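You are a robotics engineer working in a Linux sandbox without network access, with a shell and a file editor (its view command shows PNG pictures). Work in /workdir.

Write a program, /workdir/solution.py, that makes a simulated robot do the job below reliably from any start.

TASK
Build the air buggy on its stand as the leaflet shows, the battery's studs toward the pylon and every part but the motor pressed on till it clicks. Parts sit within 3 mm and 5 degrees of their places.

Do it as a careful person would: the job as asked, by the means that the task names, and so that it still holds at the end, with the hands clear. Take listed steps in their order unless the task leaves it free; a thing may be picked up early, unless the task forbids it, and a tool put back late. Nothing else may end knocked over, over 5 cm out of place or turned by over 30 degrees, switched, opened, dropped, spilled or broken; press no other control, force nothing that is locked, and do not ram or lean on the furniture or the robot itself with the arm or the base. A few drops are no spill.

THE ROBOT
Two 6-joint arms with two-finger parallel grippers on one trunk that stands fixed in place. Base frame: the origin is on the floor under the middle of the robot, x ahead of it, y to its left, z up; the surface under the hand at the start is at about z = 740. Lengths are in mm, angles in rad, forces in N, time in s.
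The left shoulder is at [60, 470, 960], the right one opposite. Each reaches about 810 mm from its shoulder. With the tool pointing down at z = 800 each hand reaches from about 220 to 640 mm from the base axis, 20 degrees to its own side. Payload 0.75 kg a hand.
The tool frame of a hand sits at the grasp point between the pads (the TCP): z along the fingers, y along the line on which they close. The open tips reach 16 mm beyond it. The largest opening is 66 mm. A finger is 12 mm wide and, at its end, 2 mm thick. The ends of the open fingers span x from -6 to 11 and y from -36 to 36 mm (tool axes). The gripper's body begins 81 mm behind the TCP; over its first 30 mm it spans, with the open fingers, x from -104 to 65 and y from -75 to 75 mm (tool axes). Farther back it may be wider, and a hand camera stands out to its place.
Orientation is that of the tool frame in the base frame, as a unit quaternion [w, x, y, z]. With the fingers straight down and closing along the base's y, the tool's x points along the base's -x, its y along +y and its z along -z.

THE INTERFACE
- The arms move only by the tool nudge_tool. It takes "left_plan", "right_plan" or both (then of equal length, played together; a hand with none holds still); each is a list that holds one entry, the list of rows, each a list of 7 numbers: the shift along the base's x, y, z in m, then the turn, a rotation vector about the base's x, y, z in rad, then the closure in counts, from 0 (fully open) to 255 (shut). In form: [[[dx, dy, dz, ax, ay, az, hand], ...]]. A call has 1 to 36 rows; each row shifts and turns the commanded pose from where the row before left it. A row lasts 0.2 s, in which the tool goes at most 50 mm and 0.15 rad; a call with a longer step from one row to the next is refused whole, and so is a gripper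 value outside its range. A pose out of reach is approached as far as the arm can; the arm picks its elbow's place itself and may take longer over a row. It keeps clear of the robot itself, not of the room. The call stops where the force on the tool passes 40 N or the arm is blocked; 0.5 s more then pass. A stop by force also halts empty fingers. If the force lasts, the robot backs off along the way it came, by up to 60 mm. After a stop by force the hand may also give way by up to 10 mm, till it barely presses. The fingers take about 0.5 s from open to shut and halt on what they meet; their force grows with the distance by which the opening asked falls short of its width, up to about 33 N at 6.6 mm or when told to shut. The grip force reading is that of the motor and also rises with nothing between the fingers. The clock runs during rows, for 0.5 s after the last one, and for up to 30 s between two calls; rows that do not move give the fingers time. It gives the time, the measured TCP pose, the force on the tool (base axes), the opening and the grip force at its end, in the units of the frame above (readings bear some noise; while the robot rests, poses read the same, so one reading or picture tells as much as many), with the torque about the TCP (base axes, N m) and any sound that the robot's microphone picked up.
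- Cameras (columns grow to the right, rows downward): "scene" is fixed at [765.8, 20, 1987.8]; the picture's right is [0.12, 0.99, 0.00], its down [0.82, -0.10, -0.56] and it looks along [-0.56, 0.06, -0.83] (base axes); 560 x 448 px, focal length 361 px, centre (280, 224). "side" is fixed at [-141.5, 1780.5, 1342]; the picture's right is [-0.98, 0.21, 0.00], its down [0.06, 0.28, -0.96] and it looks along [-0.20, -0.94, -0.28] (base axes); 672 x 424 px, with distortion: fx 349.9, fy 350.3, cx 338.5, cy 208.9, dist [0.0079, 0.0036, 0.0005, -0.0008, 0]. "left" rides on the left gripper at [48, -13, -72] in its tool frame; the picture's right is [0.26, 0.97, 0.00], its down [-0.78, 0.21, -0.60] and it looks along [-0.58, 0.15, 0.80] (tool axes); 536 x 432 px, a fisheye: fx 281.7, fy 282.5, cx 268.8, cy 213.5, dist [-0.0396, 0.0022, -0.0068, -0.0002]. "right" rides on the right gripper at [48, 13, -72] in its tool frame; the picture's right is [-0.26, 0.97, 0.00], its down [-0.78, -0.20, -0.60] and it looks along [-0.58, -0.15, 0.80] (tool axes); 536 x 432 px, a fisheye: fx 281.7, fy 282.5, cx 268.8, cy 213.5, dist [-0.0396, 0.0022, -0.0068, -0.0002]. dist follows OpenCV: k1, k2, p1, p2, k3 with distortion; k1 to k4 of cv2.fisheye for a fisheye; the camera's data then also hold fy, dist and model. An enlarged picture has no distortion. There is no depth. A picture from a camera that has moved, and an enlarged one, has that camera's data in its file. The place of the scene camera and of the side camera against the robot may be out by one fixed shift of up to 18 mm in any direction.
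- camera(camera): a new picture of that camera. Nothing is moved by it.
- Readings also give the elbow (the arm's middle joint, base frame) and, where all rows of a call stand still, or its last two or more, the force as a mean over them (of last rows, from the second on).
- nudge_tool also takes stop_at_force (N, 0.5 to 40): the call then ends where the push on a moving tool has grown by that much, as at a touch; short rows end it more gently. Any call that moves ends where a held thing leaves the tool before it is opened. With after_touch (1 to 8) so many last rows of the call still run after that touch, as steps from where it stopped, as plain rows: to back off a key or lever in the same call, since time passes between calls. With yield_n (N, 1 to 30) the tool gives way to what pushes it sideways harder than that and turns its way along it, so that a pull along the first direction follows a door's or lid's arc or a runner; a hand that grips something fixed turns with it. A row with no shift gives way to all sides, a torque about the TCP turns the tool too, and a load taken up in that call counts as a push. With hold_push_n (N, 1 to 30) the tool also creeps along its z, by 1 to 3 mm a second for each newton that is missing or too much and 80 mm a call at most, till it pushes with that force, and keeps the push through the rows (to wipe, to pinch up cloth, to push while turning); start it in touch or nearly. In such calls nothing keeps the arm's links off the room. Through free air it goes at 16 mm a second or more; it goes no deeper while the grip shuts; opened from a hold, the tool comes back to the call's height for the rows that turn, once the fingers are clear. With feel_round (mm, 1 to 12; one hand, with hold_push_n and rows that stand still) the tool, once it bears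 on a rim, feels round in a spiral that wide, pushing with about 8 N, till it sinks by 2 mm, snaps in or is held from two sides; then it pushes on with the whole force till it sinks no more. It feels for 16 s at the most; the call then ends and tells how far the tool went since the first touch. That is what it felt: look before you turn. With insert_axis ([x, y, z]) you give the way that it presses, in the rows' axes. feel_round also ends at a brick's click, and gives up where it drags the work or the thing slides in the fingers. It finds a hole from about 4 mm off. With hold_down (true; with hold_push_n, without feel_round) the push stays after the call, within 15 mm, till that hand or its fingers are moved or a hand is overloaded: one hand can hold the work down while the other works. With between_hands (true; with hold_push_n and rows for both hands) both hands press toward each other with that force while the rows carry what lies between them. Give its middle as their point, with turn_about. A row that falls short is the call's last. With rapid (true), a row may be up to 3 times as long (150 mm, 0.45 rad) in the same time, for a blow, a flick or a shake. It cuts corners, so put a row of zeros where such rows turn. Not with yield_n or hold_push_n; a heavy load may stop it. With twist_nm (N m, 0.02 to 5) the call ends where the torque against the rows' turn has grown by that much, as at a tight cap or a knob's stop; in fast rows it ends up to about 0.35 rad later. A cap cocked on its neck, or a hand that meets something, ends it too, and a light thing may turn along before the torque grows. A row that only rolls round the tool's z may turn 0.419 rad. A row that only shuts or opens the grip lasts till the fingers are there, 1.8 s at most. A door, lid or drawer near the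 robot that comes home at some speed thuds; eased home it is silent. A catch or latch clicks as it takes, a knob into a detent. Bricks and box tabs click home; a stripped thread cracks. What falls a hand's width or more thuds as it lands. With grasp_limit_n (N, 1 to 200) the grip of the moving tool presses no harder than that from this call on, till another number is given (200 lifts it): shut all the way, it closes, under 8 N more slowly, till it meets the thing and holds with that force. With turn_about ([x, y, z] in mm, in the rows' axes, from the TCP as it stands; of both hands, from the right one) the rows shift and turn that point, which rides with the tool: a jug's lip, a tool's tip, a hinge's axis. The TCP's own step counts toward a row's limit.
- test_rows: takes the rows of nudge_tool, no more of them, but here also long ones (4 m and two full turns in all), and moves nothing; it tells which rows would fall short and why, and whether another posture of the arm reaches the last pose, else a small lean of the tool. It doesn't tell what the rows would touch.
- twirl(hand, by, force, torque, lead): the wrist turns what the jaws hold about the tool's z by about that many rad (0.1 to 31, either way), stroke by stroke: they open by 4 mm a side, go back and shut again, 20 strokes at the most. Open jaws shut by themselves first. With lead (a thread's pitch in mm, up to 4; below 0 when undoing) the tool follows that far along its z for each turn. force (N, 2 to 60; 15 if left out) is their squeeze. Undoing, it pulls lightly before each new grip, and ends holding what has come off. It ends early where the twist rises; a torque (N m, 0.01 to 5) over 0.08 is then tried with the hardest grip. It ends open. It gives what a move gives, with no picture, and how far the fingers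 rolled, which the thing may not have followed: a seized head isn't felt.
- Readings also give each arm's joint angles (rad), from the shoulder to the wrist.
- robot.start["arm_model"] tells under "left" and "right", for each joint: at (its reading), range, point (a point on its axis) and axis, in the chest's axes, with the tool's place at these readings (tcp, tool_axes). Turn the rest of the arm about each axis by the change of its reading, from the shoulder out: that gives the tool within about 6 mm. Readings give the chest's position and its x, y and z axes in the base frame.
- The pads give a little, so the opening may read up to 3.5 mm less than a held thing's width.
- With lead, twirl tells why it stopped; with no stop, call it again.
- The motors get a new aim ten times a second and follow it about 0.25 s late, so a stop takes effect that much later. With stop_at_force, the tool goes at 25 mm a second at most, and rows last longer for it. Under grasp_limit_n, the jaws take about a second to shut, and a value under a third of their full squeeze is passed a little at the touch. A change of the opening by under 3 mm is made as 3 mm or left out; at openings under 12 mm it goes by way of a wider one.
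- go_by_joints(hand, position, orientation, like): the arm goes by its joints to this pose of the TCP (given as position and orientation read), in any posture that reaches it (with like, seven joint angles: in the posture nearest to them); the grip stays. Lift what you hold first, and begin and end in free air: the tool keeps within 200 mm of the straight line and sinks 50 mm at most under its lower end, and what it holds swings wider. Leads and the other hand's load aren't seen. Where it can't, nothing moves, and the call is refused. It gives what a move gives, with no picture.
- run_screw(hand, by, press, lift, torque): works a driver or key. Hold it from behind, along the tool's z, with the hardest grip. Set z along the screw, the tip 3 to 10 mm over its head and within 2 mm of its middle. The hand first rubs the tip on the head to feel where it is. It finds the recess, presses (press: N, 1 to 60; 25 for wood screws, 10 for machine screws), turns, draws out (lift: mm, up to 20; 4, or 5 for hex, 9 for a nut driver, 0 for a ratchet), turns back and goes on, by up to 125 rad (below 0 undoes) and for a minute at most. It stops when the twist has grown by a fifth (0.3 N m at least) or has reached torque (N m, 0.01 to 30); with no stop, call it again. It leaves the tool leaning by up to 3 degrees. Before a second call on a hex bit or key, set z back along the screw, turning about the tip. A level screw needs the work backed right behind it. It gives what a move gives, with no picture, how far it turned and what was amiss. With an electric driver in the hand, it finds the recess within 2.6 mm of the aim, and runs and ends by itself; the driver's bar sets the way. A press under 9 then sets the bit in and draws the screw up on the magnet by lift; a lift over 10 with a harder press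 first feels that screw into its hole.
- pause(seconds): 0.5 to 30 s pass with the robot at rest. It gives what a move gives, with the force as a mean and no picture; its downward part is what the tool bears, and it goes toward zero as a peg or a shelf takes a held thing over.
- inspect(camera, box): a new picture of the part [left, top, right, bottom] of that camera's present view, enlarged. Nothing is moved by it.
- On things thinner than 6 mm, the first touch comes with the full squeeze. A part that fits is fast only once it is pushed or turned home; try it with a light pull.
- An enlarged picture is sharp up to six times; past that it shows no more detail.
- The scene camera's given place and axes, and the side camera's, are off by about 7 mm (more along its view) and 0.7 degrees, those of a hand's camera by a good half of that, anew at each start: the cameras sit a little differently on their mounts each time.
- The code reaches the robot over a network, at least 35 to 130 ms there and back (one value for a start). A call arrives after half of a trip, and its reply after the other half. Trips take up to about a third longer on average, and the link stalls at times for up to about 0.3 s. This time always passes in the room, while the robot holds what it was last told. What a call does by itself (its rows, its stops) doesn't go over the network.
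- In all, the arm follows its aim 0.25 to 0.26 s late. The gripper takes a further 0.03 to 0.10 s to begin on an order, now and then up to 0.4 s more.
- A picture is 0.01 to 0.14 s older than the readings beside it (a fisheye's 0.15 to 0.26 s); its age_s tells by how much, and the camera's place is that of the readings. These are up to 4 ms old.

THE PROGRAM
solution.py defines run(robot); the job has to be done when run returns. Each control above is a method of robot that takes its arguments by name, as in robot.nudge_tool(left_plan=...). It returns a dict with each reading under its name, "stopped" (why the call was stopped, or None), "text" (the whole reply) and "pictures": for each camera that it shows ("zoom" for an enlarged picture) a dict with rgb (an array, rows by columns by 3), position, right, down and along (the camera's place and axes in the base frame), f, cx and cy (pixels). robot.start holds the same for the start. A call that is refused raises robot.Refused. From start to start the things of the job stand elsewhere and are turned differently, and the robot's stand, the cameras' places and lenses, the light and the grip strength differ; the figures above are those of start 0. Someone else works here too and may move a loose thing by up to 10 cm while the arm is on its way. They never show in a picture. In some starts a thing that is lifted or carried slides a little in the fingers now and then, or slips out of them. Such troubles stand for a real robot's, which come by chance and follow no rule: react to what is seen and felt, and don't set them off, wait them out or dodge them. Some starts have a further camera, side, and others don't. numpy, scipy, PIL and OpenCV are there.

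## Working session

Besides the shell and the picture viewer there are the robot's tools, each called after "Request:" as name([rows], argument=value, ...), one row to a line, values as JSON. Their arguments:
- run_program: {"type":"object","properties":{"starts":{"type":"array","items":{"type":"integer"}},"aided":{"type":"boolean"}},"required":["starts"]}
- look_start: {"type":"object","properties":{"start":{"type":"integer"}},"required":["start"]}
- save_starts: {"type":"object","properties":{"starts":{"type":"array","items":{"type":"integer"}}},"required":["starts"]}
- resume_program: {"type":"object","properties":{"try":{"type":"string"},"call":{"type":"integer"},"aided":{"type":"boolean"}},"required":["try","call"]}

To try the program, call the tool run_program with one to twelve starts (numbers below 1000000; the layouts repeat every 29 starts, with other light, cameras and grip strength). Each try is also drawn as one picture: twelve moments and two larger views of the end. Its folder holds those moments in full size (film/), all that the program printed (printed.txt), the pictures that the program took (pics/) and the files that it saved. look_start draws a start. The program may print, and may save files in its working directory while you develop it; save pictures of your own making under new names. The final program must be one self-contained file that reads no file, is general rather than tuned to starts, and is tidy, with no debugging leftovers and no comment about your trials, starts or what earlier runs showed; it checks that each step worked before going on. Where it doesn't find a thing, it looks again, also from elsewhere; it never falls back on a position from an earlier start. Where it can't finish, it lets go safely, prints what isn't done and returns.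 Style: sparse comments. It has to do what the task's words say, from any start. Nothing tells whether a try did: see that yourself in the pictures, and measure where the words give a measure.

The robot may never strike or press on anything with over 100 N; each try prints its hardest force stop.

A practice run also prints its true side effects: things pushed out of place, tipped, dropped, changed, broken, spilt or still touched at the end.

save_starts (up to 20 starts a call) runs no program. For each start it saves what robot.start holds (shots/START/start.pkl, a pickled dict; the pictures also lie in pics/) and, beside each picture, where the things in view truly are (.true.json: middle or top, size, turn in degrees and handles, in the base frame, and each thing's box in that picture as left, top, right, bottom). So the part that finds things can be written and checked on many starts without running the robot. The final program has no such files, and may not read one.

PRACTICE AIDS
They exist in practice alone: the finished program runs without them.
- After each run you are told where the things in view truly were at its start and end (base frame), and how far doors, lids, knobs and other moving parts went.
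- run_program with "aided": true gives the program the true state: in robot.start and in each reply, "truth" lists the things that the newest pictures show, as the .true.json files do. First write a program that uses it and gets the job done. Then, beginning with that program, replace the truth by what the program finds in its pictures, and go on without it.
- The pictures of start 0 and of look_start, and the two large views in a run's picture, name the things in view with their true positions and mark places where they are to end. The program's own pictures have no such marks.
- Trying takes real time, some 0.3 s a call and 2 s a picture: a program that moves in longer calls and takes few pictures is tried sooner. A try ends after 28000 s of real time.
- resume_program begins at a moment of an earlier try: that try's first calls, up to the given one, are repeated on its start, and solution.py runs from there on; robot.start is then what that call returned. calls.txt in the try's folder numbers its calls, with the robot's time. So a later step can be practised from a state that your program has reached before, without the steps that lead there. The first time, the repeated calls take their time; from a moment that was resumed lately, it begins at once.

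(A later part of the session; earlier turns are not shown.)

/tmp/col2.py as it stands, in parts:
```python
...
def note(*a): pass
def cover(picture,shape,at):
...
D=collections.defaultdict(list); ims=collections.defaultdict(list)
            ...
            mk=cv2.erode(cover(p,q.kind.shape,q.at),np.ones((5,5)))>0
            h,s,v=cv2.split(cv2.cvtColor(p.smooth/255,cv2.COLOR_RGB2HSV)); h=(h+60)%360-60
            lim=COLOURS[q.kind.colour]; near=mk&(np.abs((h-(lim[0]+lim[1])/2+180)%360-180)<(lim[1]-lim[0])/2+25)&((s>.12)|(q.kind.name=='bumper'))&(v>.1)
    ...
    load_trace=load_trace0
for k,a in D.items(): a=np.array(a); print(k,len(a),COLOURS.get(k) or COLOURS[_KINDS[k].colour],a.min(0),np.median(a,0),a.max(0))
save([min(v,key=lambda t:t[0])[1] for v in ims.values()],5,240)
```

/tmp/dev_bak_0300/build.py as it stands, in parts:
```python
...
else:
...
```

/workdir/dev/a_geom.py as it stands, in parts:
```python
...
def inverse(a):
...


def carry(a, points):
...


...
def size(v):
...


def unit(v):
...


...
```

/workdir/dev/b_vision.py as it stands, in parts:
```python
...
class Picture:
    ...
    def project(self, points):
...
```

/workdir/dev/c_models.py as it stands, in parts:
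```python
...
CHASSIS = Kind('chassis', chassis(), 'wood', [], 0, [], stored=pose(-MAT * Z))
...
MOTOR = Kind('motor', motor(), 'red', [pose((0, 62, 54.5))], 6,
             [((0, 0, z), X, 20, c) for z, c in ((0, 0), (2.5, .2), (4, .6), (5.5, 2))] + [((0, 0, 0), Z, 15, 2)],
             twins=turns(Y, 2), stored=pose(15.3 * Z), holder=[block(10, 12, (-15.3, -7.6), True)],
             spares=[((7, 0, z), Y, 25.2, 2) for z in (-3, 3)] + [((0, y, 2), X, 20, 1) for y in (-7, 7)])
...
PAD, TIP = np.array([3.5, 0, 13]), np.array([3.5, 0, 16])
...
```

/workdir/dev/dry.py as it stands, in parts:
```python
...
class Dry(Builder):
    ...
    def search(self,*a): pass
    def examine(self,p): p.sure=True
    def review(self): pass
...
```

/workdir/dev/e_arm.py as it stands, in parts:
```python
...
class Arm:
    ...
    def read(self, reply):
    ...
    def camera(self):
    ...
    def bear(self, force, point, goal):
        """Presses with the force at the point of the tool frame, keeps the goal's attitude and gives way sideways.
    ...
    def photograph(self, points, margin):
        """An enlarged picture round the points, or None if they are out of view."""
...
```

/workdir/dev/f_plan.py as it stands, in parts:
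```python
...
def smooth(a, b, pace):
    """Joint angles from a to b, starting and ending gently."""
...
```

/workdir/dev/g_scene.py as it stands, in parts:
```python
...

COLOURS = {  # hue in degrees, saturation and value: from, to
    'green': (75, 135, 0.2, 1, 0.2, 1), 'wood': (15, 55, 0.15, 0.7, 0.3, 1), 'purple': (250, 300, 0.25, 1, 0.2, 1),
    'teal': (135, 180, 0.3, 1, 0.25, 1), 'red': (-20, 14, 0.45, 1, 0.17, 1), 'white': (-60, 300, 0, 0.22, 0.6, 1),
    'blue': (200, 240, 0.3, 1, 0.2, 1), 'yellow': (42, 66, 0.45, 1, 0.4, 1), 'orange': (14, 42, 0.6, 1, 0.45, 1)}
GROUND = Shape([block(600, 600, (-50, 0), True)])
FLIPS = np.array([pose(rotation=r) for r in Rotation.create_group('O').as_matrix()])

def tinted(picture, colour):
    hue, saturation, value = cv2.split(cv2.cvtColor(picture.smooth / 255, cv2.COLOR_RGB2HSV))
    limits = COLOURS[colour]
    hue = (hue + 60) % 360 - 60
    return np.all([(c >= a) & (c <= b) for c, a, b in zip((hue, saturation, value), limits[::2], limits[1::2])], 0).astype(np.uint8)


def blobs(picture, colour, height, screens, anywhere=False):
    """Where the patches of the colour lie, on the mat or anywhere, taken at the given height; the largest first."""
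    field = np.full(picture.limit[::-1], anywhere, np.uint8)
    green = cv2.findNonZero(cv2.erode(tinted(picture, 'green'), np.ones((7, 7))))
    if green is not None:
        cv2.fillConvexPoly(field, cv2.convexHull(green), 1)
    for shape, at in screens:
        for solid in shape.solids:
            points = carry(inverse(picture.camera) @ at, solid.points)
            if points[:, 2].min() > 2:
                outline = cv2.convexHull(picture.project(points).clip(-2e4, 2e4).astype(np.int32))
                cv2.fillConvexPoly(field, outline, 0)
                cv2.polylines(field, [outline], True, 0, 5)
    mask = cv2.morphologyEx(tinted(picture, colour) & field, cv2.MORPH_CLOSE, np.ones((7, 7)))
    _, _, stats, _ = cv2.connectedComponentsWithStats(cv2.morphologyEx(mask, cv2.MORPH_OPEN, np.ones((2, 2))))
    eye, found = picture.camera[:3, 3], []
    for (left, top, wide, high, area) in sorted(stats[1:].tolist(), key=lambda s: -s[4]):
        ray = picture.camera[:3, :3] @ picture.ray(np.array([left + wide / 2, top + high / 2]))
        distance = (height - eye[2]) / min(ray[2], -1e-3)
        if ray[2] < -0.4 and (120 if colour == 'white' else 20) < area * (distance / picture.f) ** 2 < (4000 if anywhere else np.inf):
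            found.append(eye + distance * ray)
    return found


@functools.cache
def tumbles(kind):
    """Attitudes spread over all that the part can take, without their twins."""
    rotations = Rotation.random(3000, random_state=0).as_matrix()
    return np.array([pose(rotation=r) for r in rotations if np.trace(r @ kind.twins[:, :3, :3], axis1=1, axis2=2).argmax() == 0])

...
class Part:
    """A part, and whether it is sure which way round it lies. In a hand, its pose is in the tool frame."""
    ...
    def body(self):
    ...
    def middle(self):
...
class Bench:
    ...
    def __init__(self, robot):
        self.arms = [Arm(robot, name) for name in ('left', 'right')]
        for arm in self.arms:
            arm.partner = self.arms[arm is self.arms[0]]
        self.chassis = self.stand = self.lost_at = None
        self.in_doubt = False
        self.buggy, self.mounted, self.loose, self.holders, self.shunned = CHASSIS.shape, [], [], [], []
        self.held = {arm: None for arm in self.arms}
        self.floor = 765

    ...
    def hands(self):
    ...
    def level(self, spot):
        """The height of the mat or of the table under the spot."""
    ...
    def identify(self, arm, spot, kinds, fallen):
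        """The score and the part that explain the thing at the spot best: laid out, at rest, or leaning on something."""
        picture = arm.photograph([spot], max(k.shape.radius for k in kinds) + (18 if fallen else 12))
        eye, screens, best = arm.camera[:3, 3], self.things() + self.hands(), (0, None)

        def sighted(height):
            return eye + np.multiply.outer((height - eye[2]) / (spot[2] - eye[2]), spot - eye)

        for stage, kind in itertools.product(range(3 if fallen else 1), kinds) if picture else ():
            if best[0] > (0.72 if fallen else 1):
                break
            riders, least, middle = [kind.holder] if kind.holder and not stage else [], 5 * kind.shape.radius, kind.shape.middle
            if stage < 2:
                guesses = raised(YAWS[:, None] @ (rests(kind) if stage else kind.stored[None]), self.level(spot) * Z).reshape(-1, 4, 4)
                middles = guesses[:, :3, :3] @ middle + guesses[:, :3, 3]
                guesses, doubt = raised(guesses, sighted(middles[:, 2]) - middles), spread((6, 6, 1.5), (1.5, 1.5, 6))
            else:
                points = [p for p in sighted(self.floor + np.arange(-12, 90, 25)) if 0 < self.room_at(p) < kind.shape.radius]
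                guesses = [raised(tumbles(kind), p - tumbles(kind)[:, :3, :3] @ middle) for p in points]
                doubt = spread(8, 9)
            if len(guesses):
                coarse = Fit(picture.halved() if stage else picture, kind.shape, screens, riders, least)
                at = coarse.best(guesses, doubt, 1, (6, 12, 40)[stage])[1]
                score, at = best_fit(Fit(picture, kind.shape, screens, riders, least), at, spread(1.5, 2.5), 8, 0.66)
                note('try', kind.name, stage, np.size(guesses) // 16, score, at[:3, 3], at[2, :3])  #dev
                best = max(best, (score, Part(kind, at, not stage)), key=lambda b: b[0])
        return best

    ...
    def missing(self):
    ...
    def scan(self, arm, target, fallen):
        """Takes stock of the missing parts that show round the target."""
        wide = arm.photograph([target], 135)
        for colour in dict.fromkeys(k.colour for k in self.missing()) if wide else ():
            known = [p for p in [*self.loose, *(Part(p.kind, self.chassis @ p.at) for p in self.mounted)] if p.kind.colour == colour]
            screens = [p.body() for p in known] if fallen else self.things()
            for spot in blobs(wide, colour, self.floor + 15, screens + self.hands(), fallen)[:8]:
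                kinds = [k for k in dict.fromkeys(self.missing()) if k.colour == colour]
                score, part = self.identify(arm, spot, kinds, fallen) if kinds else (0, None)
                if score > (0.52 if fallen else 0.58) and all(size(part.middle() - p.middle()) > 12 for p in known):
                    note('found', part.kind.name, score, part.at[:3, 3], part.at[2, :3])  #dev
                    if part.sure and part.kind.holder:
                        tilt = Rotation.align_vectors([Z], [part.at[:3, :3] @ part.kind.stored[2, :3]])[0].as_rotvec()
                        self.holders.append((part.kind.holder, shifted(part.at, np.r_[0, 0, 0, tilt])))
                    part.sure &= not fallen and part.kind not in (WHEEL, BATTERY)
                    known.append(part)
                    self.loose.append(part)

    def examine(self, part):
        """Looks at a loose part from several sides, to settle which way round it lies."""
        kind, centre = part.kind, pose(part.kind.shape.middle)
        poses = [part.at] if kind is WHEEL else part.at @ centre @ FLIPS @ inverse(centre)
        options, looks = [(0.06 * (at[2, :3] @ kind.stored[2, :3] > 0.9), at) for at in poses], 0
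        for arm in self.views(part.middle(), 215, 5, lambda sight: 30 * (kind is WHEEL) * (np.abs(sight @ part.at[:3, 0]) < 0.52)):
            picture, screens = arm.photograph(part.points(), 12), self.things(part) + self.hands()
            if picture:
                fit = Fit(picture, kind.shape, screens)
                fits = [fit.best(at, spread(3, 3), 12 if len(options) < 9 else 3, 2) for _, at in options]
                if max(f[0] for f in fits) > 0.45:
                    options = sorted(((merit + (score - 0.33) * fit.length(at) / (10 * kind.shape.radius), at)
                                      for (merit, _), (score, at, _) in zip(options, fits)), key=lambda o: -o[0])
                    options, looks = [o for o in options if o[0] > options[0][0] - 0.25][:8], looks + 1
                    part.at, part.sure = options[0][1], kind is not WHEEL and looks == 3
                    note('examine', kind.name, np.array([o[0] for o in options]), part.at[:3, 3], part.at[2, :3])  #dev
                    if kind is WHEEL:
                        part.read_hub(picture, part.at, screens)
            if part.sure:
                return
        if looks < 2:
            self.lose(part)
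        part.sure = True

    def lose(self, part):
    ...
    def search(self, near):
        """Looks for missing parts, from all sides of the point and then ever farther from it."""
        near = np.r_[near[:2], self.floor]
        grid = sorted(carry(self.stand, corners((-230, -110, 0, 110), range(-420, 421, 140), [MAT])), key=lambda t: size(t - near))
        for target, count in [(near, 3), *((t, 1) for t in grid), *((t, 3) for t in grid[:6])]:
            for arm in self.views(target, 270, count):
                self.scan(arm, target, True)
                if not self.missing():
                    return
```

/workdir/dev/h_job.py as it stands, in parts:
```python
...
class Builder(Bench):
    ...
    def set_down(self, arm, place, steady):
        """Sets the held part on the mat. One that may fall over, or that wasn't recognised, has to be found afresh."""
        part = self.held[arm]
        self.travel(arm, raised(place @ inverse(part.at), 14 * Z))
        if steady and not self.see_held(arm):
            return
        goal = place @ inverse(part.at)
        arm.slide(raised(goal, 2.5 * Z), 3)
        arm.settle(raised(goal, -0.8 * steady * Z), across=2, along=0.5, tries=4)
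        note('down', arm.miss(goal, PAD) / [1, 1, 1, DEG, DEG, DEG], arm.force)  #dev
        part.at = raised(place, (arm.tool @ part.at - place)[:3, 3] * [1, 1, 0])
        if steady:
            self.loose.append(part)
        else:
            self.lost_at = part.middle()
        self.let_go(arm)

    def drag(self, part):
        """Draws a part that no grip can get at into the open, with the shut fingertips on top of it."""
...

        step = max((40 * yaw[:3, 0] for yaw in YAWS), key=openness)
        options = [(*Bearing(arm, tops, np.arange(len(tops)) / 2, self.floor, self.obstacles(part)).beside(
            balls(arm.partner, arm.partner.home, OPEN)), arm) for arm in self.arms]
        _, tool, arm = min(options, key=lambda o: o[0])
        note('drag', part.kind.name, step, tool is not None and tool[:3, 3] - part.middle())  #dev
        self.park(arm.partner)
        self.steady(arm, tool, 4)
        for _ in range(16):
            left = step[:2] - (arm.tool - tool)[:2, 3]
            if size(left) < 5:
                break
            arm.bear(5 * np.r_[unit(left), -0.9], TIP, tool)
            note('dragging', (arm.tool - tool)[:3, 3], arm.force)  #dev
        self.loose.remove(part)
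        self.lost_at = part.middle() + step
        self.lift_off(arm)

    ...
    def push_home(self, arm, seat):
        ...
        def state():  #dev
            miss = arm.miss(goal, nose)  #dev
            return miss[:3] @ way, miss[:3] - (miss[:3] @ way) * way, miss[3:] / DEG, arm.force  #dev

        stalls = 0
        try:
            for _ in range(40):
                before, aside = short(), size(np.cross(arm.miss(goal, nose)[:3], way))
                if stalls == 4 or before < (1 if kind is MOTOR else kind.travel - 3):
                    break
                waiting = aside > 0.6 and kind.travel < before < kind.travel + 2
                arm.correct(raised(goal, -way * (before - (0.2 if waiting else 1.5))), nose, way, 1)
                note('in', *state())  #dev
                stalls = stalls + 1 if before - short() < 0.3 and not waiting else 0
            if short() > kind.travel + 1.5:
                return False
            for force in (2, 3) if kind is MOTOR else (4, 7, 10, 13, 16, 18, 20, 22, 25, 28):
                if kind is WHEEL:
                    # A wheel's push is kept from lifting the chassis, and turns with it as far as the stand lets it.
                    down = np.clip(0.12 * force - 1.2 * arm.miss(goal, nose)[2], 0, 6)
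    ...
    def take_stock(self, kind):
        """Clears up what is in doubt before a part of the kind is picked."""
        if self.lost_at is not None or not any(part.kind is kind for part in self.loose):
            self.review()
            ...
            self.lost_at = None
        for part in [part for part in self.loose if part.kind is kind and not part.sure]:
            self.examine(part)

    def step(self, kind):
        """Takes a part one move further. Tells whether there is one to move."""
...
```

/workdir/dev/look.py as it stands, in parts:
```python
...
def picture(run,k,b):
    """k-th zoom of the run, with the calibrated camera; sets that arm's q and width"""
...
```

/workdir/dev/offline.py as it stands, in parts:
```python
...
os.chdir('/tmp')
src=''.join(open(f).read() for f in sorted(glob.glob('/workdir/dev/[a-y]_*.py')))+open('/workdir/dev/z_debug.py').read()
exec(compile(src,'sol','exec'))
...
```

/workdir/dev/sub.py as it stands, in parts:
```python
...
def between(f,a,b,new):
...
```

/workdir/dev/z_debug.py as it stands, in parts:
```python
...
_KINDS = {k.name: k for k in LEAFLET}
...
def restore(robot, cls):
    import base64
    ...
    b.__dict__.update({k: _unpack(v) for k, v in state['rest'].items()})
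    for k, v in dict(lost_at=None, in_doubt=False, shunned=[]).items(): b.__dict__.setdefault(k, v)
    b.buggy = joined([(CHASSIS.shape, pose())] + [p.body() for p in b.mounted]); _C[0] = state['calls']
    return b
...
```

View /workdir/pics/a.png

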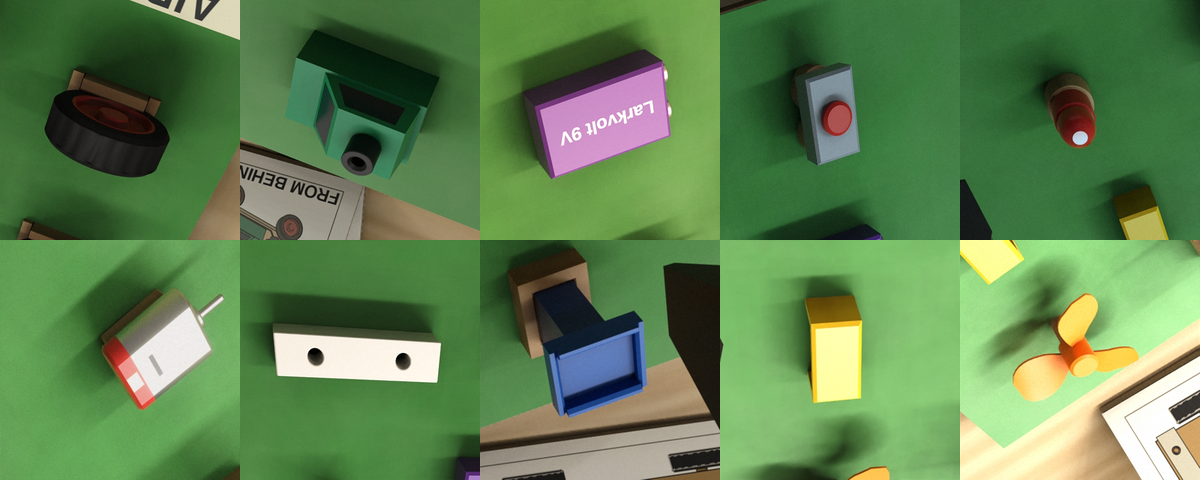

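```bash
cd /workdir/dev; python - <<'E'
s=open('/tmp/col2.py').read()
s=s.replace("h,s,v=cv2.split(cv2.cvtColor(p.smooth/255,cv2.COLOR_RGB2HSV))","""h,s,v=cv2.split(cv2.cvtColor(p.smooth/255,cv2.COLOR_RGB2HSV)); gm=(h>70)&(h<150)&(s>.2)&(v>.15)&(cover(p,q.kind.shape,q.at)==0)
            mat=np.median(p.smooth[gm]/p.smooth[gm][:,1:2],0); D['mat'].append([*mat,0]); gain=(np.array([.62,1,.53])/mat).astype(np.float32); p.smooth=np.clip(p.smooth*gain,0,255)
            h,s,v=cv2.split(cv2.cvtColor(p.smooth/255,cv2.COLOR_RGB2HSV))""")
s=s.replace("COLOURS.get(k) or COLOURS[_KINDS[k].colour]","''")
open('/tmp/col3.py','w').write(s)
E
python /tmp/col3.py
```

```text
mat 301  [0.47 1.   0.43 0.  ] [0.62 1.   0.54 0.  ] [0.75 1.   0.68 0.  ]
wheel 95  [-23.56   0.15   0.16   0.14] [6.97 0.74 0.31 0.25] [26.9   0.87  0.85  0.35]
green 301  [107.48   0.45   0.39   0.  ] [108.53   0.47   0.61   0.  ] [111.17   0.5    0.88   0.  ]
cab 24  [131.37   0.53   0.2    0.29] [136.99   0.63   0.35   0.47] [143.81   0.72   0.52   0.78]
battery 24  [271.15   0.23   0.66   0.16] [279.1    0.35   0.84   0.74] [284.93   0.41   1.     0.94]
switch 24  [-38.14   0.14   0.66   0.17] [1.43 0.58 0.92 0.18] [7.17 0.63 1.   0.19]
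beacon 24  [5.82 0.78 0.38 0.62] [8.62 0.8  0.54 0.76] [11.42  0.82  0.72  0.89]
motor 20  [4.97 0.4  0.34 0.09] [9.83 0.74 0.5  0.14] [18.78  0.79  0.75  0.19]
bumper 18  [-60.     0.     0.9    0.77] [-26.75   0.06   1.     0.8 ] [284.54   0.14   1.     0.87]
pylon 24  [200.81   0.5    0.19   0.38] [209.6    0.6    0.28   0.66] [219.04   0.74   0.46   0.92]
clamp 24  [42.77  0.41  0.76  0.18] [59.11  0.56  0.97  0.75] [70.5   0.68  1.    0.99]
propeller 24  [25.12  0.62  0.81  0.2 ] [35.6   0.78  0.88  0.75] [57.18  0.82  0.98  1.  ]
```

```bash
cd /workdir; ./ed <<'E'
between('g_scene.py',"COLOURS = {","GROUND =","""COLOURS = {  # hue in degrees, saturation and value: from, to
    'green': (75, 148, 0.2, 1, 0.2, 1), 'wood': (15, 55, 0.15, 0.7, 0.3, 1), 'purple': (250, 330, 0.18, 1, 0.2, 1),
    'teal': (120, 190, 0.35, 1, 0.15, 1), 'red': (-20, 15, 0.43, 1, 0.16, 1), 'white': (0, 360, 0, 0.22, 0.6, 1),
    'blue': (195, 245, 0.3, 1, 0.16, 1), 'yellow': (42, 68, 0.38, 1, 0.4, 1), 'orange': (14, 50, 0.58, 1, 0.45, 1)}
""")
between('g_scene.py',"def tinted(","    mask = cv2.morphologyEx(tinted","""def tinted(picture, colour):
    hue, saturation, value = cv2.split(cv2.cvtColor(picture.smooth / 255, cv2.COLOR_RGB2HSV))
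    limits = COLOURS[colour]
    if colour == 'teal':
        mat = hue[tinted(picture, 'green') > 0]
        limits = (np.percentile(mat, 25) + 17 if len(mat) else 135, *limits[1:])
    hue = (hue - limits[0]) % 360 + limits[0]
    return np.all([(c >= a) & (c <= b) for c, a, b in zip((hue, saturation, value), limits[::2], limits[1::2])], 0).astype(np.uint8)


def cover(picture, bodies):
    \"\"\"The pixels that the (shape, pose) pairs cover, with a narrow rim.\"\"\"
    mask = np.zeros(picture.limit[::-1], np.uint8)
    for shape, at in bodies:
        for solid in shape.solids:
            points = carry(inverse(picture.camera) @ at, solid.points)
            if points[:, 2].min() > 2:
                cv2.fillConvexPoly(mask, cv2.convexHull(picture.project(points).clip(-2e4, 2e4).astype(np.int32)), 1)
    return cv2.dilate(mask, np.ones((5, 5)))


def spill(picture, part, screens):
    \"\"\"How much of the part's colour lies just outside its outline, against what lies within.\"\"\"
    colour, scale = tinted(picture, part.kind.colour), picture.f / size(part.middle() - picture.camera[:3, 3])
    away = cv2.distanceTransform(1 - cover(picture, [part.body()]), cv2.DIST_L2, 3) / scale
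    return colour[(away > 0.7) & (away < 7) & (cover(picture, screens) == 0)].sum() / (colour[away == 0].sum() + 1)


def blobs(picture, colour, height, screens, anywhere=False):
    \"\"\"Where the patches of the colour lie, on the mat or anywhere, taken at the given height; the largest first.\"\"\"
    field = np.full(picture.limit[::-1], anywhere, np.uint8)
    green = cv2.findNonZero(cv2.erode(tinted(picture, 'green'), np.ones((7, 7))))
    if green is not None:
        cv2.fillConvexPoly(field, cv2.convexHull(green), 1)
    field &= 1 - cover(picture, screens)
""")
sub('g_scene.py',("""                note('try', kind.name, stage, np.size(guesses) // 16, score, at[:3, 3], at[2, :3])  #dev
                best = max(best, (score, Part(kind, at, not stage)), key=lambda b: b[0])
""","""                part = Part(kind, at, not stage)
                sunk = self.level(part.middle()) - part.points()[:, 2].min()
                note('try', kind.name, stage, np.size(guesses) // 16, score, at[:3, 3], at[2, :3], spill(picture, part, screens), sunk)  #dev
                score -= min(spill(picture, part, screens), 0.3) + 0.02 * max(sunk - 4, 0)
                best = max(best, (score, part), key=lambda b: b[0])
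"""))
between('g_scene.py',"            for spot in blobs(wide, colour, self.floor + 15","                    note('found'","""            spots = blobs(wide, colour, self.floor + 15, screens + self.hands(), fallen)[:8]
            kinds, found = [k for k in self.missing() if k.colour == colour], []
            for spot in sorted(spots, key=lambda s: size(s - target)):
                if sum(score > 0.72 for score, _ in found) < len(kinds):
                    found.append(self.identify(arm, spot, list(dict.fromkeys(kinds)), fallen))
            for score, part in sorted(found, key=lambda f: -f[0]):
                if score > 0.55 and part.kind in self.missing() and all(size(part.middle() - p.middle()) > 12 for p in known):
""")
sub('h_job.py',("""        for _ in range(16):
            left = step[:2] - (arm.tool - tool)[:2, 3]
            if size(left) < 5:
                break
            arm.bear(5 * np.r_[unit(left), -0.9], TIP, tool)
""","""        pull = 3
        for _ in range(24):
            before = arm.tool
            left = step[:2] - (before - tool)[:2, 3]
            if size(left) < 5:
                break
            arm.bear(np.r_[pull * unit(left), -3], TIP, tool)
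            pull = np.clip(pull + 1 - size((arm.tool - before)[:2, 3]) / 3, 2, 10)
"""),("""                if stalls == 4 or before < (1 if kind is MOTOR else kind.travel - 3):
""","""                if stalls >= (4 if before < kind.travel + 1.5 else 9) or before < (1 if kind is MOTOR else kind.travel - 3):
"""),("(0.2 if waiting else 1.5))","(0.2 if waiting else 1.5 + 0.3 * stalls))"))
E
grep -n "def correct" -A18 dev/e_arm.py | grep -n "lag = np.where"; cd dev; python build.py 032_start17:168 x_drop.txt
```

```text
1911 lines
13:125-        lag = np.where(moving, sign * np.clip(sign * lag, 0.6 * PLAY, 2 * PLAY + 0.008), lag)
1929 lines
```

Request:
resume_program(try="032_start17", call=168)

```text
start 17: the program ran to its end; ended at 1542 s after 667 calls; force stops 0; side effects: bug wheel on the floor; picture: runs/035_start17/film.png
truly, at the start (base frame, mm): buggy motor middle [500.0, -280.0, 780.0], turned 0.0 degrees; buggy wheel middle [385.0, 127.0, 786.0], turned -90.0 degrees; buggy wheel middle [385.0, 51.0, 786.0], turned -90.0 degrees; buggy wheel middle [447.0, 127.0, 786.0], turned -90.0 degrees; buggy wheel middle [447.0, 51.0, 786.0], turned -90.0 degrees; motor pylon middle [570.0, -290.0, 791.0], turned -90.0 degrees; motor clamp middle [500.0, -365.0, 773.0], turned -90.0 degrees; buggy propeller middle [570.0, -370.0, 785.0], turned -90.0 degrees; purple block battery middle [425.0, -295.0, 774.0], turned -90.0 degrees; buggy cab middle [550.0, 90.0, 788.0], turned -90.0 degrees; roof beacon middle [435.0, -375.0, 783.0], turned -90.0 degrees; buggy switch middle [365.0, -290.0, 780.0], turned -90.0 degrees; buggy bumper middle [370.0, -365.0, 772.0], turned 0.0 degrees; buggy chassis middle [480.0, -131.0, 795.0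], turned -90.0 degrees; air buggy board middle [475.0, -125.0, 768.0], turned -90.0 degrees; front right axle middle [448.0, -183.0, 787.0], turned to 0.0 degrees (shut 0.0, open 360.0)
truly, at the end (base frame, mm): buggy motor middle [500.0, -280.0, 780.0], turned 0.0 degrees; buggy wheel middle [385.0, 127.0, 786.0], turned -90.0 degrees; buggy wheel middle [704.0, 2079.0, 21.0], turned -97.0 degrees; buggy wheel middle [447.0, 127.0, 786.0], turned -90.0 degrees; buggy wheel middle [447.0, 51.0, 786.0], turned -90.0 degrees; motor pylon middle [570.0, -290.0, 791.0], turned -90.0 degrees; motor clamp middle [500.0, -365.0, 773.0], turned -90.0 degrees; buggy propeller middle [570.0, -370.0, 785.0], turned -90.0 degrees; purple block battery middle [425.0, -295.0, 774.0], turned -90.0 degrees; buggy cab middle [550.0, 90.0, 788.0], turned -90.0 degrees; roof beacon middle [435.0, -375.0, 783.0], turned -90.0 degrees; buggy switch middle [365.0, -290.0, 780.0], turned -90.0 degrees; buggy bumper middle [370.0, -365.0, 772.0], turned 0.0 degrees; front right axle middle [448.0, -183.0, 787.0], turned to 0.0 degrees (shut 0.0, open 360.0); buggy chassis middle [480.0, -131.0, 795.0], turned -90.0 degrees
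truly, parts that move: front right axle turns from 0 (shut) to 360 (open) degrees: 0 at the start, 0 to 0 on the way, 0 at the end; front left axle turns from 0 (shut) to 360 (open) degrees: -0 at the start, -0 to -0 on the way, -0 at the end; rear right axle turns from 0 (shut) to 360 (open) degrees: 0 at the start, 0 to 0 on the way, 0 at the end; rear left axle turns from 0 (shut) to 360 (open) degrees: -0 at the start, -0 to -0 on the way, -0 at the end
Stopped because the wheel is not where it was. Not fitted: wheel, wheel, wheel, wheel, battery, cab, switch, bumper, pylon, motor, clamp, propeller, beacon
```

```bash
cd /workdir; grep -v -E "chain|\] try" runs/035_start17/log.txt | sed -E 's/ +/ /g; s/\[ /[/g' | cut -c1-130 | head -70; grep -c "\] try" runs/035_start17/log.txt; tail -1 runs/035_start17/log.txt | cut -c1-100
```

```text
[168 p0 93s] CHECKPOINT 168 wheel
[173 p1 98s] examine wheel [0.35] [451.32 127.04 784.35] [-0.01 0.01 1. ]
[173 p1 98s] hub -1.00 127.87 135.15 0.95 -0.51 False
[177 p2 99s] examine wheel [0.29] [388.68 126.97 784.73] [0.01 0.02 1. ]
[177 p2 99s] hub 1.00 167.12 173.52 0.96 0.50 False
[181 p3 102s] examine wheel [0.38] [451.05 51.44 784.39] [-0.01 -0.01 1. ]
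[181 p3 102s] hub -1.00 57.09 176.25 0.32 -0.51 False
[185 p4 104s] examine wheel [0.39] [389.27 50.92 784.79] [-0.01 -0.02 1. ]
[185 p4 104s] hub -1.00 68.28 191.44 0.36 -0.50 False
[185 p4 112s] plan wheel 2.06
[185 p4 112s] do rP31
[191 p5 119s] part wheel 0.78 [0.82 0.79 0.2 0.31 -0.39 0.14]
[203 p5 124s] shut 40.60 42 [-0.11 -0.13 -0.22 0.13 -0.23 -0.33]
[207 p6 128s] part wheel 0.82 [0.15 0.1 0.23 0.04 -0.22 0. ]
[207 p6 128s] plan wheel 1.37
[207 p6 128s] do rS18
[208 p6 130s] DROP wheel [-2.75 88.43 51.77]
[211 p6 132s] TEXT heard: thud, thud
[212 p6 133s] TEXT heard: thud
[213 p6 133s] TROUBLE the wheel is not in the fingers as it should be
[220 p7 138s] review 0.68 [-0.37 -0.16 -0.04 0.01 0.02 -0. ]
[362 p109 243s] found wheel 0.58 [757.19 -396.08 761.93] [-0.04 0.07 1. ]
[384 p114 261s] TROUBLE the wheel is not where it was
[390 p115 264s] review 0.67 [0.1 -0.58 -0.19 -0.04 -0.11 0.02]
[398 p124 269s] found wheel 0.76 [695.26 -369.37 759.9 ] [0.07 -0. 1. ]
[421 p129 287s] TROUBLE the wheel is not where it was
[427 p130 293s] review 0.68 [0.32 0.05 -0.25 -0.04 -0.08 0.02]
[471 p239 337s] found wheel 0.71 [696.21 -385.95 760.76] [0.13 0.01 0.99]
[494 p244 354s] TROUBLE the wheel is not where it was
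[500 p245 357s] review 0.68 [-0.11 -0.16 -0.01 -0.05 -0.06 -0.06]
[514 p277 369s] found wheel 0.58 [731.14 -399.09 761.76] [0.06 0.08 0.99]
[535 p282 383s] TROUBLE the wheel is not where it was
[541 p283 387s] review 0.70 [-0.11 -0.31 0.2 -0.1 -0.09 0.04]
[565 p339 409s] found wheel 0.56 [696.86 -390.52 755.97] [0.21 0.04 0.98]
[589 p344 429s] TROUBLE the wheel is not where it was
[595 p345 432s] review 0.70 [-0.22 -0.27 0.32 -0.11 -0.13 0.04]
[619 p401 456s] found wheel 0.66 [696.07 -382.91 759.82] [0.15 0.01 0.99]
[643 p406 472s] TROUBLE the wheel is not where it was
[649 p407 475s] review 0.69 [-0.07 0.12 0.2 -0.1 -0.12 -0.03]
[673 p463 499s] found wheel 0.69 [688.1 -327.93 776.61] [0.21 0.06 0.98]
[697 p468 519s] TROUBLE the wheel is not where it was
[703 p469 522s] review 0.70 [-0.18 -0.12 0.38 -0.11 -0.16 0.08]
[755 p598 573s] found wheel 0.70 [690.6 -369.5 770.95] [0.21 0.06 0.98]
[779 p603 593s] TROUBLE the wheel is not where it was
[785 p604 596s] review 0.70 [-0.11 -0.69 0.34 -0.18 -0.17 -0. ]
[809 p660 621s] found wheel 0.57 [723.59 -346.83 757.61] [-0.34 -0.45 -0.83]
[831 p665 634s] TROUBLE the wheel is not where it was
[833 p665 634s] GAVE UP the wheel is not where it was
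205
[833 p665 634s] GAVE UP the wheel is not where it was
```

```bash
cd /workdir; python sheet.py 035_start17 4 300 108 123 238 276 338 400 462 597; ls runs/035_start17/pics | head -3; ls start0/pics
```

```text
201_zoom.json
201_zoom.png
207_zoom.json
000_left.json
000_left.png
000_right.json
000_right.png
000_scene.json
000_scene.png
000_side.json
000_side.png
```

View /workdir/pics/a.png

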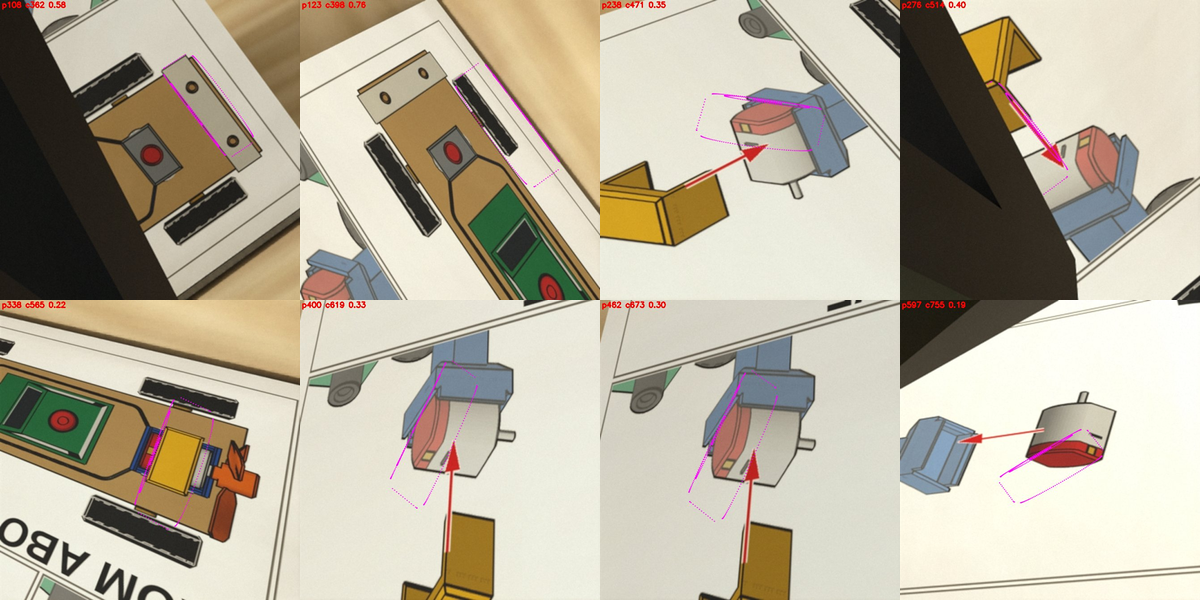

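View /workdir/start0/pics/000_scene.png

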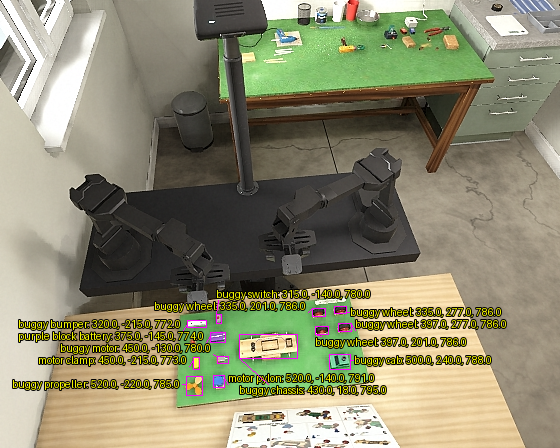

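```bash
cd /workdir; ./ed 034_start52:CK x_drop.txt <<'E' 2>&1 | tail -1
sub('g_scene.py',("""self.holders, self.shunned = CHASSIS.shape, [], [], [], []""","""self.holders, self.shunned, self.decoys = CHASSIS.shape, [], [], [], [], []"""),
("""                if sum(score > 0.72 for score, _ in found) < len(kinds):
""","""                if sum(score > 0.72 for score, _ in found) < len(kinds) and all(size(spot - d) > 30 for d in self.decoys):
"""),
("""        \"\"\"Takes stock of the missing parts that show round the target.\"\"\"
        wide = arm.photograph([target], 135)
""","""        \"\"\"Takes stock of the missing parts that show round the target, and returns them.\"\"\"
        wide, count = arm.photograph([target], 135), len(self.loose)
"""),
("""                    self.loose.append(part)

    def examine(self, part):
        \"\"\"Looks at a loose part from several sides, to settle which way round it lies.\"\"\"
""","""                    self.loose.append(part)
        return self.loose[count:]

    def examine(self, part):
        \"\"\"Looks at a loose part from several sides, to settle which way round it lies. Tells whether it is there.\"\"\"
"""),
("""            if part.sure:
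                return
        if looks < 2:
            self.lose(part)
        part.sure = True
""","""            if part.sure:
                return True
        part.sure = looks > 1
        return part.sure
"""),
("""                self.scan(arm, target, True)
                if not self.missing():
""","""                for part in self.scan(arm, target, True):
                    if not self.examine(part):
                        self.loose.remove(part)
                        self.decoys += [part.middle()] * (self.level(part.middle()) < self.floor)
                if not self.missing():
"""))
sub('h_job.py',("""            self.examine(part)
""","""            if not self.examine(part):
                self.lose(part)
"""))
sub('z_debug.py',("shunned=[])","shunned=[], decoys=[])"))
sub('dry.py',("def examine(self,p): p.sure=True","def examine(self,p): p.sure=True; return True"))
E
grep CHECKPOINT runs/034_start52/log.txt | tr '\n' ' '
```

```text
IndexError: list index out of range
[208 p130 249s] CHECKPOINT 208 wheel [301 p144 346s] CHECKPOINT 301 wheel [370 p154 435s] CHECKPOINT 370 wheel [439 p164 521s] CHECKPOINT 439 wheel [503 p174 592s] CHECKPOINT 503 battery [564 p212 650s] CHECKPOINT 564 cab [619 p222 700s] CHECKPOINT 619 switch [662 p232 742s] CHECKPOINT 662 bumper [726 p242 804s] CHECKPOINT 726 pylon [767 p252 855s] CHECKPOINT 767 motor [810 p262 896s] CHECKPOINT 810 clamp [855 p272 949s] CHECKPOINT 855 propeller [950 p286 1062s] CHECKPOINT 950 beacon 
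```

```bash
cd /workdir/dev; python build.py 034_start52:503 x_drop.txt
```

```text
1933 lines
```

Request:
resume_program(try="034_start52", call=503)

```text
start 52: the program ran to its end; ended at 2150 s after 746 calls; force stops 0; side effects: none; picture: runs/036_start52/film.png
truly, at the start (base frame, mm): buggy motor middle [450.0, -230.0, 780.0], turned 0.0 degrees; buggy wheel middle [335.0, 177.0, 786.0], turned -90.0 degrees; buggy wheel middle [335.0, 101.0, 786.0], turned -90.0 degrees; buggy wheel middle [397.0, 177.0, 786.0], turned -90.0 degrees; buggy wheel middle [397.0, 101.0, 786.0], turned -90.0 degrees; motor pylon middle [520.0, -240.0, 791.0], turned -90.0 degrees; motor clamp middle [450.0, -315.0, 773.0], turned -90.0 degrees; buggy propeller middle [520.0, -320.0, 785.0], turned -90.0 degrees; purple block battery middle [375.0, -245.0, 774.0], turned -90.0 degrees; buggy cab middle [500.0, 140.0, 788.0], turned -90.0 degrees; roof beacon middle [385.0, -325.0, 783.0], turned -90.0 degrees; buggy switch middle [315.0, -240.0, 780.0], turned -90.0 degrees; buggy bumper middle [320.0, -315.0, 772.0], turned 0.0 degrees; rear right axle middle [398.0, -17.0, 787.0], turned to 0.0 degrees (shut 0.0, open 360.0); buggy chassis middle [430.0, -81.0, 795.0], turned -90.0 degrees; front right axle middle [398.0, -133.0, 787.0], turned to 0.0 degrees (shut 0.0, open 360.0)
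truly, at the end (base frame, mm): buggy motor middle [450.0, -229.0, 780.0], turned 0.0 degrees; buggy wheel middle [393.0, -131.0, 787.0], turned -90.0 degrees; buggy wheel middle [466.0, -131.0, 787.0], turned -90.0 degrees; buggy wheel middle [393.0, -15.0, 787.0], turned 90.0 degrees; buggy wheel middle [466.0, -15.0, 787.0], turned -90.0 degrees; motor pylon middle [520.0, -239.0, 791.0], turned -90.0 degrees; motor clamp middle [450.0, -314.0, 773.0], turned -90.0 degrees; buggy propeller middle [520.0, -319.0, 785.0], turned -90.0 degrees; purple block battery middle [429.0, -73.0, 806.0], turned -89.0 degrees; buggy cab middle [429.0, -73.0, 821.0], turned -90.0 degrees; roof beacon middle [385.0, -324.0, 783.0], turned -90.0 degrees; buggy switch middle [429.0, -127.0, 812.0], turned 90.0 degrees; buggy bumper middle [315.0, 26.0, 772.0], turned 140.0 degrees; front right axle middle [397.0, -131.0, 787.0], turned to -9.1 degrees (shut 0.0, open 360.0); buggy chassis middle [429.0, -80.0, 795.0], turned -90.0 degrees
truly, parts that move: rear right axle turns from 0 (shut) to 360 (open) degrees: 0 at the start, -21.6 to 60.2 on the way, 60 at the end; front right axle turns from 0 (shut) to 360 (open) degrees: 0 at the start, -9.7 to 0 on the way, -9.1 at the end; rear left axle turns from 0 (shut) to 360 (open) degrees: 12.4 at the start, 12.4 to 12.4 on the way, 12.4 at the end; front left axle turns from 0 (shut) to 360 (open) degrees: 4.4 at the start, 4.4 to 4.4 on the way, 4.4 at the end
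Stopped because the right arm cannot get there. Not fitted: bumper, pylon, motor, clamp, propeller, beacon
```

```bash
cd /workdir; cat > lg2 <<'E'
#!/bin/bash
# lg2 RUN [from] [to] [hide]
awk -v a=${2:-0} -v b=${3:-99999} '{n=substr($1,2)+0} n>=a&&n<=b' runs/$1*/log.txt | grep -v -E "chain|${4:-zzzz}" | sed -E 's/np.float64//g; s/ +/ /g; s/\[ /[/g; s/ \]/]/g' | cut -c1-${W:-125}
E
chmod +x lg2; ./lg2 036_start52 0 9999 '\] (in|bear|buggy|steady|plan|seated|shut) ' | head -130
```

```text
[503 p0 378s] CHECKPOINT 503 battery
[510 p24 384s] examine battery [0.85 0.75] [376.55 -247.09 764.54] [-0.01 0. 1.]
[514 p26 386s] examine battery [1.44 1.32] [377.32 -248.02 763.94] [0.01 -0.01 1.]
[519 p28 391s] examine battery [2.11 1.93] [376.63 -247.38 764.59] [-0. -0. 1.]
[519 p28 391s] do rP0
[523 p29 393s] part battery 0.82 [0.8 0.47 -0.04 0.45 -1.24 0.01]
[531 p30 399s] part battery 0.75 [0.07 -0.53 0.55 -0.35 0.96 0.11]
[531 p30 399s] do rS1
[532 p30 400s] DROP battery [-47.63 -162.5 36.24]
[537 p30 402s] TROUBLE the battery is not in the fingers as it should be
[544 p31 407s] review 0.73 [0.44 -0.07 -0.35 -0.04 0.07 1.29]
[550 p33 410s] try battery 0 24 0.91 [388.7 -240.76 764.49] [0.01 -0.01 1.] 0.00 0.48
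[550 p33 410s] found battery 0.91 [388.7 -240.76 764.49] [0.01 -0.01 1.]
[554 p57 413s] examine battery [0.79 0.74] [388.47 -240.65 764.98] [0.01 -0.01 1.]
[558 p59 416s] examine battery [1.31 1.2] [388.27 -240.11 764.51] [-0. -0. 1.]
[562 p61 419s] examine battery [1.94 1.81] [388.78 -240.94 764.67] [0.01 0. 1.]
[562 p61 419s] do rP0
[568 p62 425s] part battery 0.70 [-0.54 0.75 0.8 0.65 1.26 -0.17]
[579 p63 432s] part battery 0.71 [-0.37 -0.49 -0.27 -0.23 -0.54 0.19]
[579 p63 432s] do rS1
[584 p66 439s] part battery 0.68 [-0. -0.18 -0.06 -0.44 -0.11 0.12]
[589 p69 445s] part battery 0.70 [-0. 0.03 -0.02 0.05 -0.03 -0.01]
[605 p69 459s] TEXT heard: snap
[613 p71 466s] part battery 0.67 [-0.09 0.01 0.35 0.53 1.03 0.45]
[613 p71 466s] CHECKPOINT 613 cab
[613 p71 467s] do lP40
[620 p72 473s] part cab 0.79 [-0.2 -1.28 -0.18 -0.24 0.27 0.04]
[635 p73 480s] part cab 0.81 [0.39 0.56 -0.01 -0.01 -0.18 0.04]
[635 p73 480s] do lS40
[636 p73 483s] DROP cab [9.08 22.23 63.96]
[641 p76 487s] part cab 0.23 [4.76 19.93 -6.27 68.51 4.85 -0.05]
[641 p76 487s] TROUBLE the cab is not in the fingers as it should be
[643 p76 489s] do lR40
[646 p79 497s] part cab 0.23 [1.06 -0.03 2.74 3.04 -1.14 -5.34]
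[646 p79 497s] TROUBLE the cab is not in the fingers as it should be
[648 p79 500s] do lF34
[655 p79 511s] down [-3.49 9.73 -20.97 2.16 1.24 0.17] [-2.1 -1.9 34.]
[658 p79 515s] TEXT stopped in row 5 (left hand): the held thing left the tool; the commanded pose is now the measured one
[658 p79 515s] TROUBLE the left arm was stopped: stopped in row 5 (left hand): the held thing left the tool; the commanded po
[669 p80 526s] review 0.76 [-0.27 0.13 -0.22 0. 0.26 1.4]
[675 p83 529s] try cab 0 24 0.22 [329.44 33.03 762.41] [0.15 -0.02 0.99] 0.03 5.70
[675 p86 530s] try cab 1 216 0.45 [324.58 23.59 799.11] [-0.01 0.61 -0.79] 0.02 0.43
[675 p89 542s] try cab 2 6000 0.41 [342.11 52.22 773.63] [0.24 -0.82 -0.52] 0.42 34.00
[683 p92 551s] try cab 0 24 0.13 [327.56 45.21 764.83] [0.01 0.03 1.] 0.11 0.85
[683 p95 552s] try cab 1 216 0.78 [314.94 42.29 787.74] [-0.97 0. -0.23] 0.00 0.01
[683 p95 552s] found cab 0.78 [314.94 42.29 787.74] [-0.97 0. -0.23]
[687 p119 555s] examine cab [0.56] [315.09 42.68 787.64] [-0.97 0. -0.23]
[693 p120 561s] examine cab [1.19] [314.23 41.33 788.55] [-0.97 -0.01 -0.23]
[698 p121 565s] examine cab [2.03] [314.33 42.17 787.76] [-0.97 -0. -0.24]
[698 p121 565s] do lP6
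[704 p122 571s] part cab 0.87 [0.54 0.6 -0.2 -0.3 -0.34 -0.17]
[714 p123 577s] part cab 0.88 [0.15 -0.02 -0.03 0.07 -0.09 -0.08]
[714 p123 577s] do lR20
[717 p125 582s] part cab 0.85 [-0.01 0.03 -0.01 0.09 -0.05 0.04]
[719 p125 584s] down [0.19 -0.27 0.33 -0.21 0.21 0.11] [-3.3 5. 2.2]
[722 p125 586s] do rP50
[728 p127 594s] part cab 0.76 [-0.23 -5.71 4.31 13.36 0.2 0.02]
[728 p127 594s] do rP53
[731 p128 596s] part cab 0.79 [-0.17 -0.03 -0. 0.05 -0.05 0.09]
[742 p129 603s] part cab 0.85 [1.52 0.46 0.42 -0.13 -0.19 -0.29]
[742 p129 603s] do rS49
[748 p132 615s] part cab 0.87 [-0.03 0.05 0.1 0.08 -0.11 -0.07]
[753 p135 620s] part cab 0.87 [0.01 -0. -0.01 0.01 -0.02 0.]
[766 p135 629s] TEXT heard: snap
[774 p137 635s] part cab 0.87 [-0.02 0.09 0.25 0.26 -0.13 0.23]
[774 p137 635s] CHECKPOINT 774 switch
[774 p137 636s] do rP10
[778 p138 639s] part switch 0.88 [0.58 0.35 0.01 -0.05 -0.1 0.02]
[793 p139 646s] part switch 0.87 [0.55 0.01 0.31 -0.04 0.1 -0.09]
[793 p139 646s] do rS10
[794 p139 648s] DROP switch [-11.51 -65.96 58.13]
[799 p139 650s] TROUBLE the switch is not in the fingers as it should be
[806 p140 654s] review 0.76 [0.57 -0.22 -0.05 -0.14 0.01 0.86]
[812 p143 657s] try switch 0 24 0.00 [428.08 -155. 776.04] [-0. -0. 1.] 0.00 -1.30
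[812 p146 657s] try switch 1 192 0.00 [429.21 -150.1 772.74] [-0. 1. 0.] 0.00 -0.00
[812 p148 662s] try switch 2 2996 0.78 [422.46 -149.72 804.02] [-0. 0.93 0.36] 0.00 -31.79
[812 p148 662s] found switch 0.78 [422.46 -149.72 804.02] [-0. 0.93 0.36]
[816 p172 665s] examine switch [0.63 0.63] [422.65 -149.54 804.48] [-0. 0.93 0.35]
[820 p174 668s] examine switch [1.1 1.1] [422.7 -149.38 804.58] [-0. 0.94 0.33]
[824 p176 671s] examine switch [1.62 1.62] [422.54 -149.36 804.22] [-0. 0.93 0.36]
[824 p176 672s] do rP19
[828 p177 675s] part switch 0.81 [-0.17 -0.19 0.3 -0.03 -0.1 0.07]
[845 p178 683s] part switch 0.89 [-0.12 -0. -0.22 0.03 -0.23 -0.3]
[845 p178 683s] do rS50
[851 p181 692s] part switch 0.92 [0.04 -0.05 0.05 0.14 -0.08 -0.03]
[856 p184 695s] part switch 0.92 [-0. 0.01 -0.02 -0.02 -0.04 -0.02]
[872 p184 704s] TEXT heard: snap
[880 p186 711s] part switch 0.90 [-0.01 -0.24 0.83 0.25 0.16 -0.27]
[880 p186 712s] CHECKPOINT 880 bumper
[880 p186 712s] do rP11
[885 p187 716s] part bumper 0.88 [0.86 0.95 -0.02 1.67 0.18 0.2]
[896 p188 721s] part bumper 0.74 [-0.33 0.73 0.89 0.91 0.26 0.44]
[896 p188 721s] do rS11
[897 p188 724s] DROP bumper [-13.35 -111.5 31.24]
[902 p188 726s] TROUBLE the bumper is not in the fingers as it should be
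[909 p189 729s] review 0.75 [1.27 0.46 -0.15 -0.07 -0. 0.3]
[915 p191 732s] try bumper 0 24 0.80 [430.54 -196.61 765.11] [0.01 0.03 1.] 0.00 0.09
[915 p191 732s] found bumper 0.80 [430.54 -196.61 765.11] [0.01 0.03 1.]
[919 p215 735s] examine bumper [0.52 0.52 0.47 0.47 0.47 0.47 0.42 0.42] [430.65 -196.16 765.19] [-0.01 -0. 1.]
[923 p223 738s] examine bumper [0.9 0.9 0.87 0.87 0.81 0.81 0.76 0.76] [430.28 -195.8 764.7] [0. 0.01 1.]
[927 p231 741s] examine bumper [1.04 1.04 1.02 1.02 0.94 0.94 0.9 0.9] [431.06 -196.38 764.87] [-0. 0. 1.]
[927 p231 742s] do rP0
[931 p232 747s] part bumper 0.80 [-0.15 0.44 0.24 -0.31 0.31 -0.12]
[939 p233 752s] part bumper 0.78 [0.6 -0.41 0.08 -0.02 0.44 0.14]
[939 p233 752s] do rS1
[939 p233 754s] detour right 6 [(7.481088259925116), (6.199999999999372)]
[945 p236 763s] part bumper 0.75 [-0.01 -0.01 0.03 -0.29 0.09 -0.01]
[958 p239 776s] part bumper 0.76 [-0.01 0.01 0.02 0.01 0.07 -0.02]
[977 p239 791s] TROUBLE the bumper did not go home
[979 p239 792s] do rS1
[987 p242 804s] part bumper 0.76 [0.02 -0.01 -0. -0.26 -0.02 0.04]
[1001 p245 818s] part bumper 0.77 [0.01 -0. -0.02 -0.05 -0.01 0.02]
[1017 p245 834s] TROUBLE the bumper did not go home
[1019 p245 835s] do rS0
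[1027 p248 847s] part bumper 0.76 [-0.02 -0.02 0.01 -0.27 0.05 -0.03]
[1047 p251 864s] part bumper 0.75 [-0. 0.01 0.03 0.01 0.05 -0.]
[1097 p251 901s] TROUBLE the bumper did not go home
[1099 p251 902s] do rS0
[1107 p254 913s] part bumper 0.77 [-0. -0.02 0.05 -0.28 -0.02 0.06]
[1121 p257 926s] part bumper 0.77 [0.01 0. -0.01 -0.02 -0.01 0.02]
[1142 p257 943s] TROUBLE the bumper did not go home
[1144 p257 944s] do rS1
[1152 p260 957s] part bumper 0.76 [-0. -0.01 0.03 -0.26 0.04 -0.03]
[1168 p263 971s] part bumper 0.74 [0.01 0.01 0.02 0.02 0.04 -0.01]
[1185 p263 985s] TROUBLE the bumper did not go home
[1187 p263 986s] do rS0
[1195 p266 997s] part bumper 0.76 [0.01 -0.02 0.01 -0.26 0.01 0.05]
[1209 p269 1010s] part bumper 0.76 [0.01 0. -0. -0.02 0.01 0.03]
[1229 p269 1028s] TROUBLE the bumper did not go home
[1231 p269 1030s] do rR0
```

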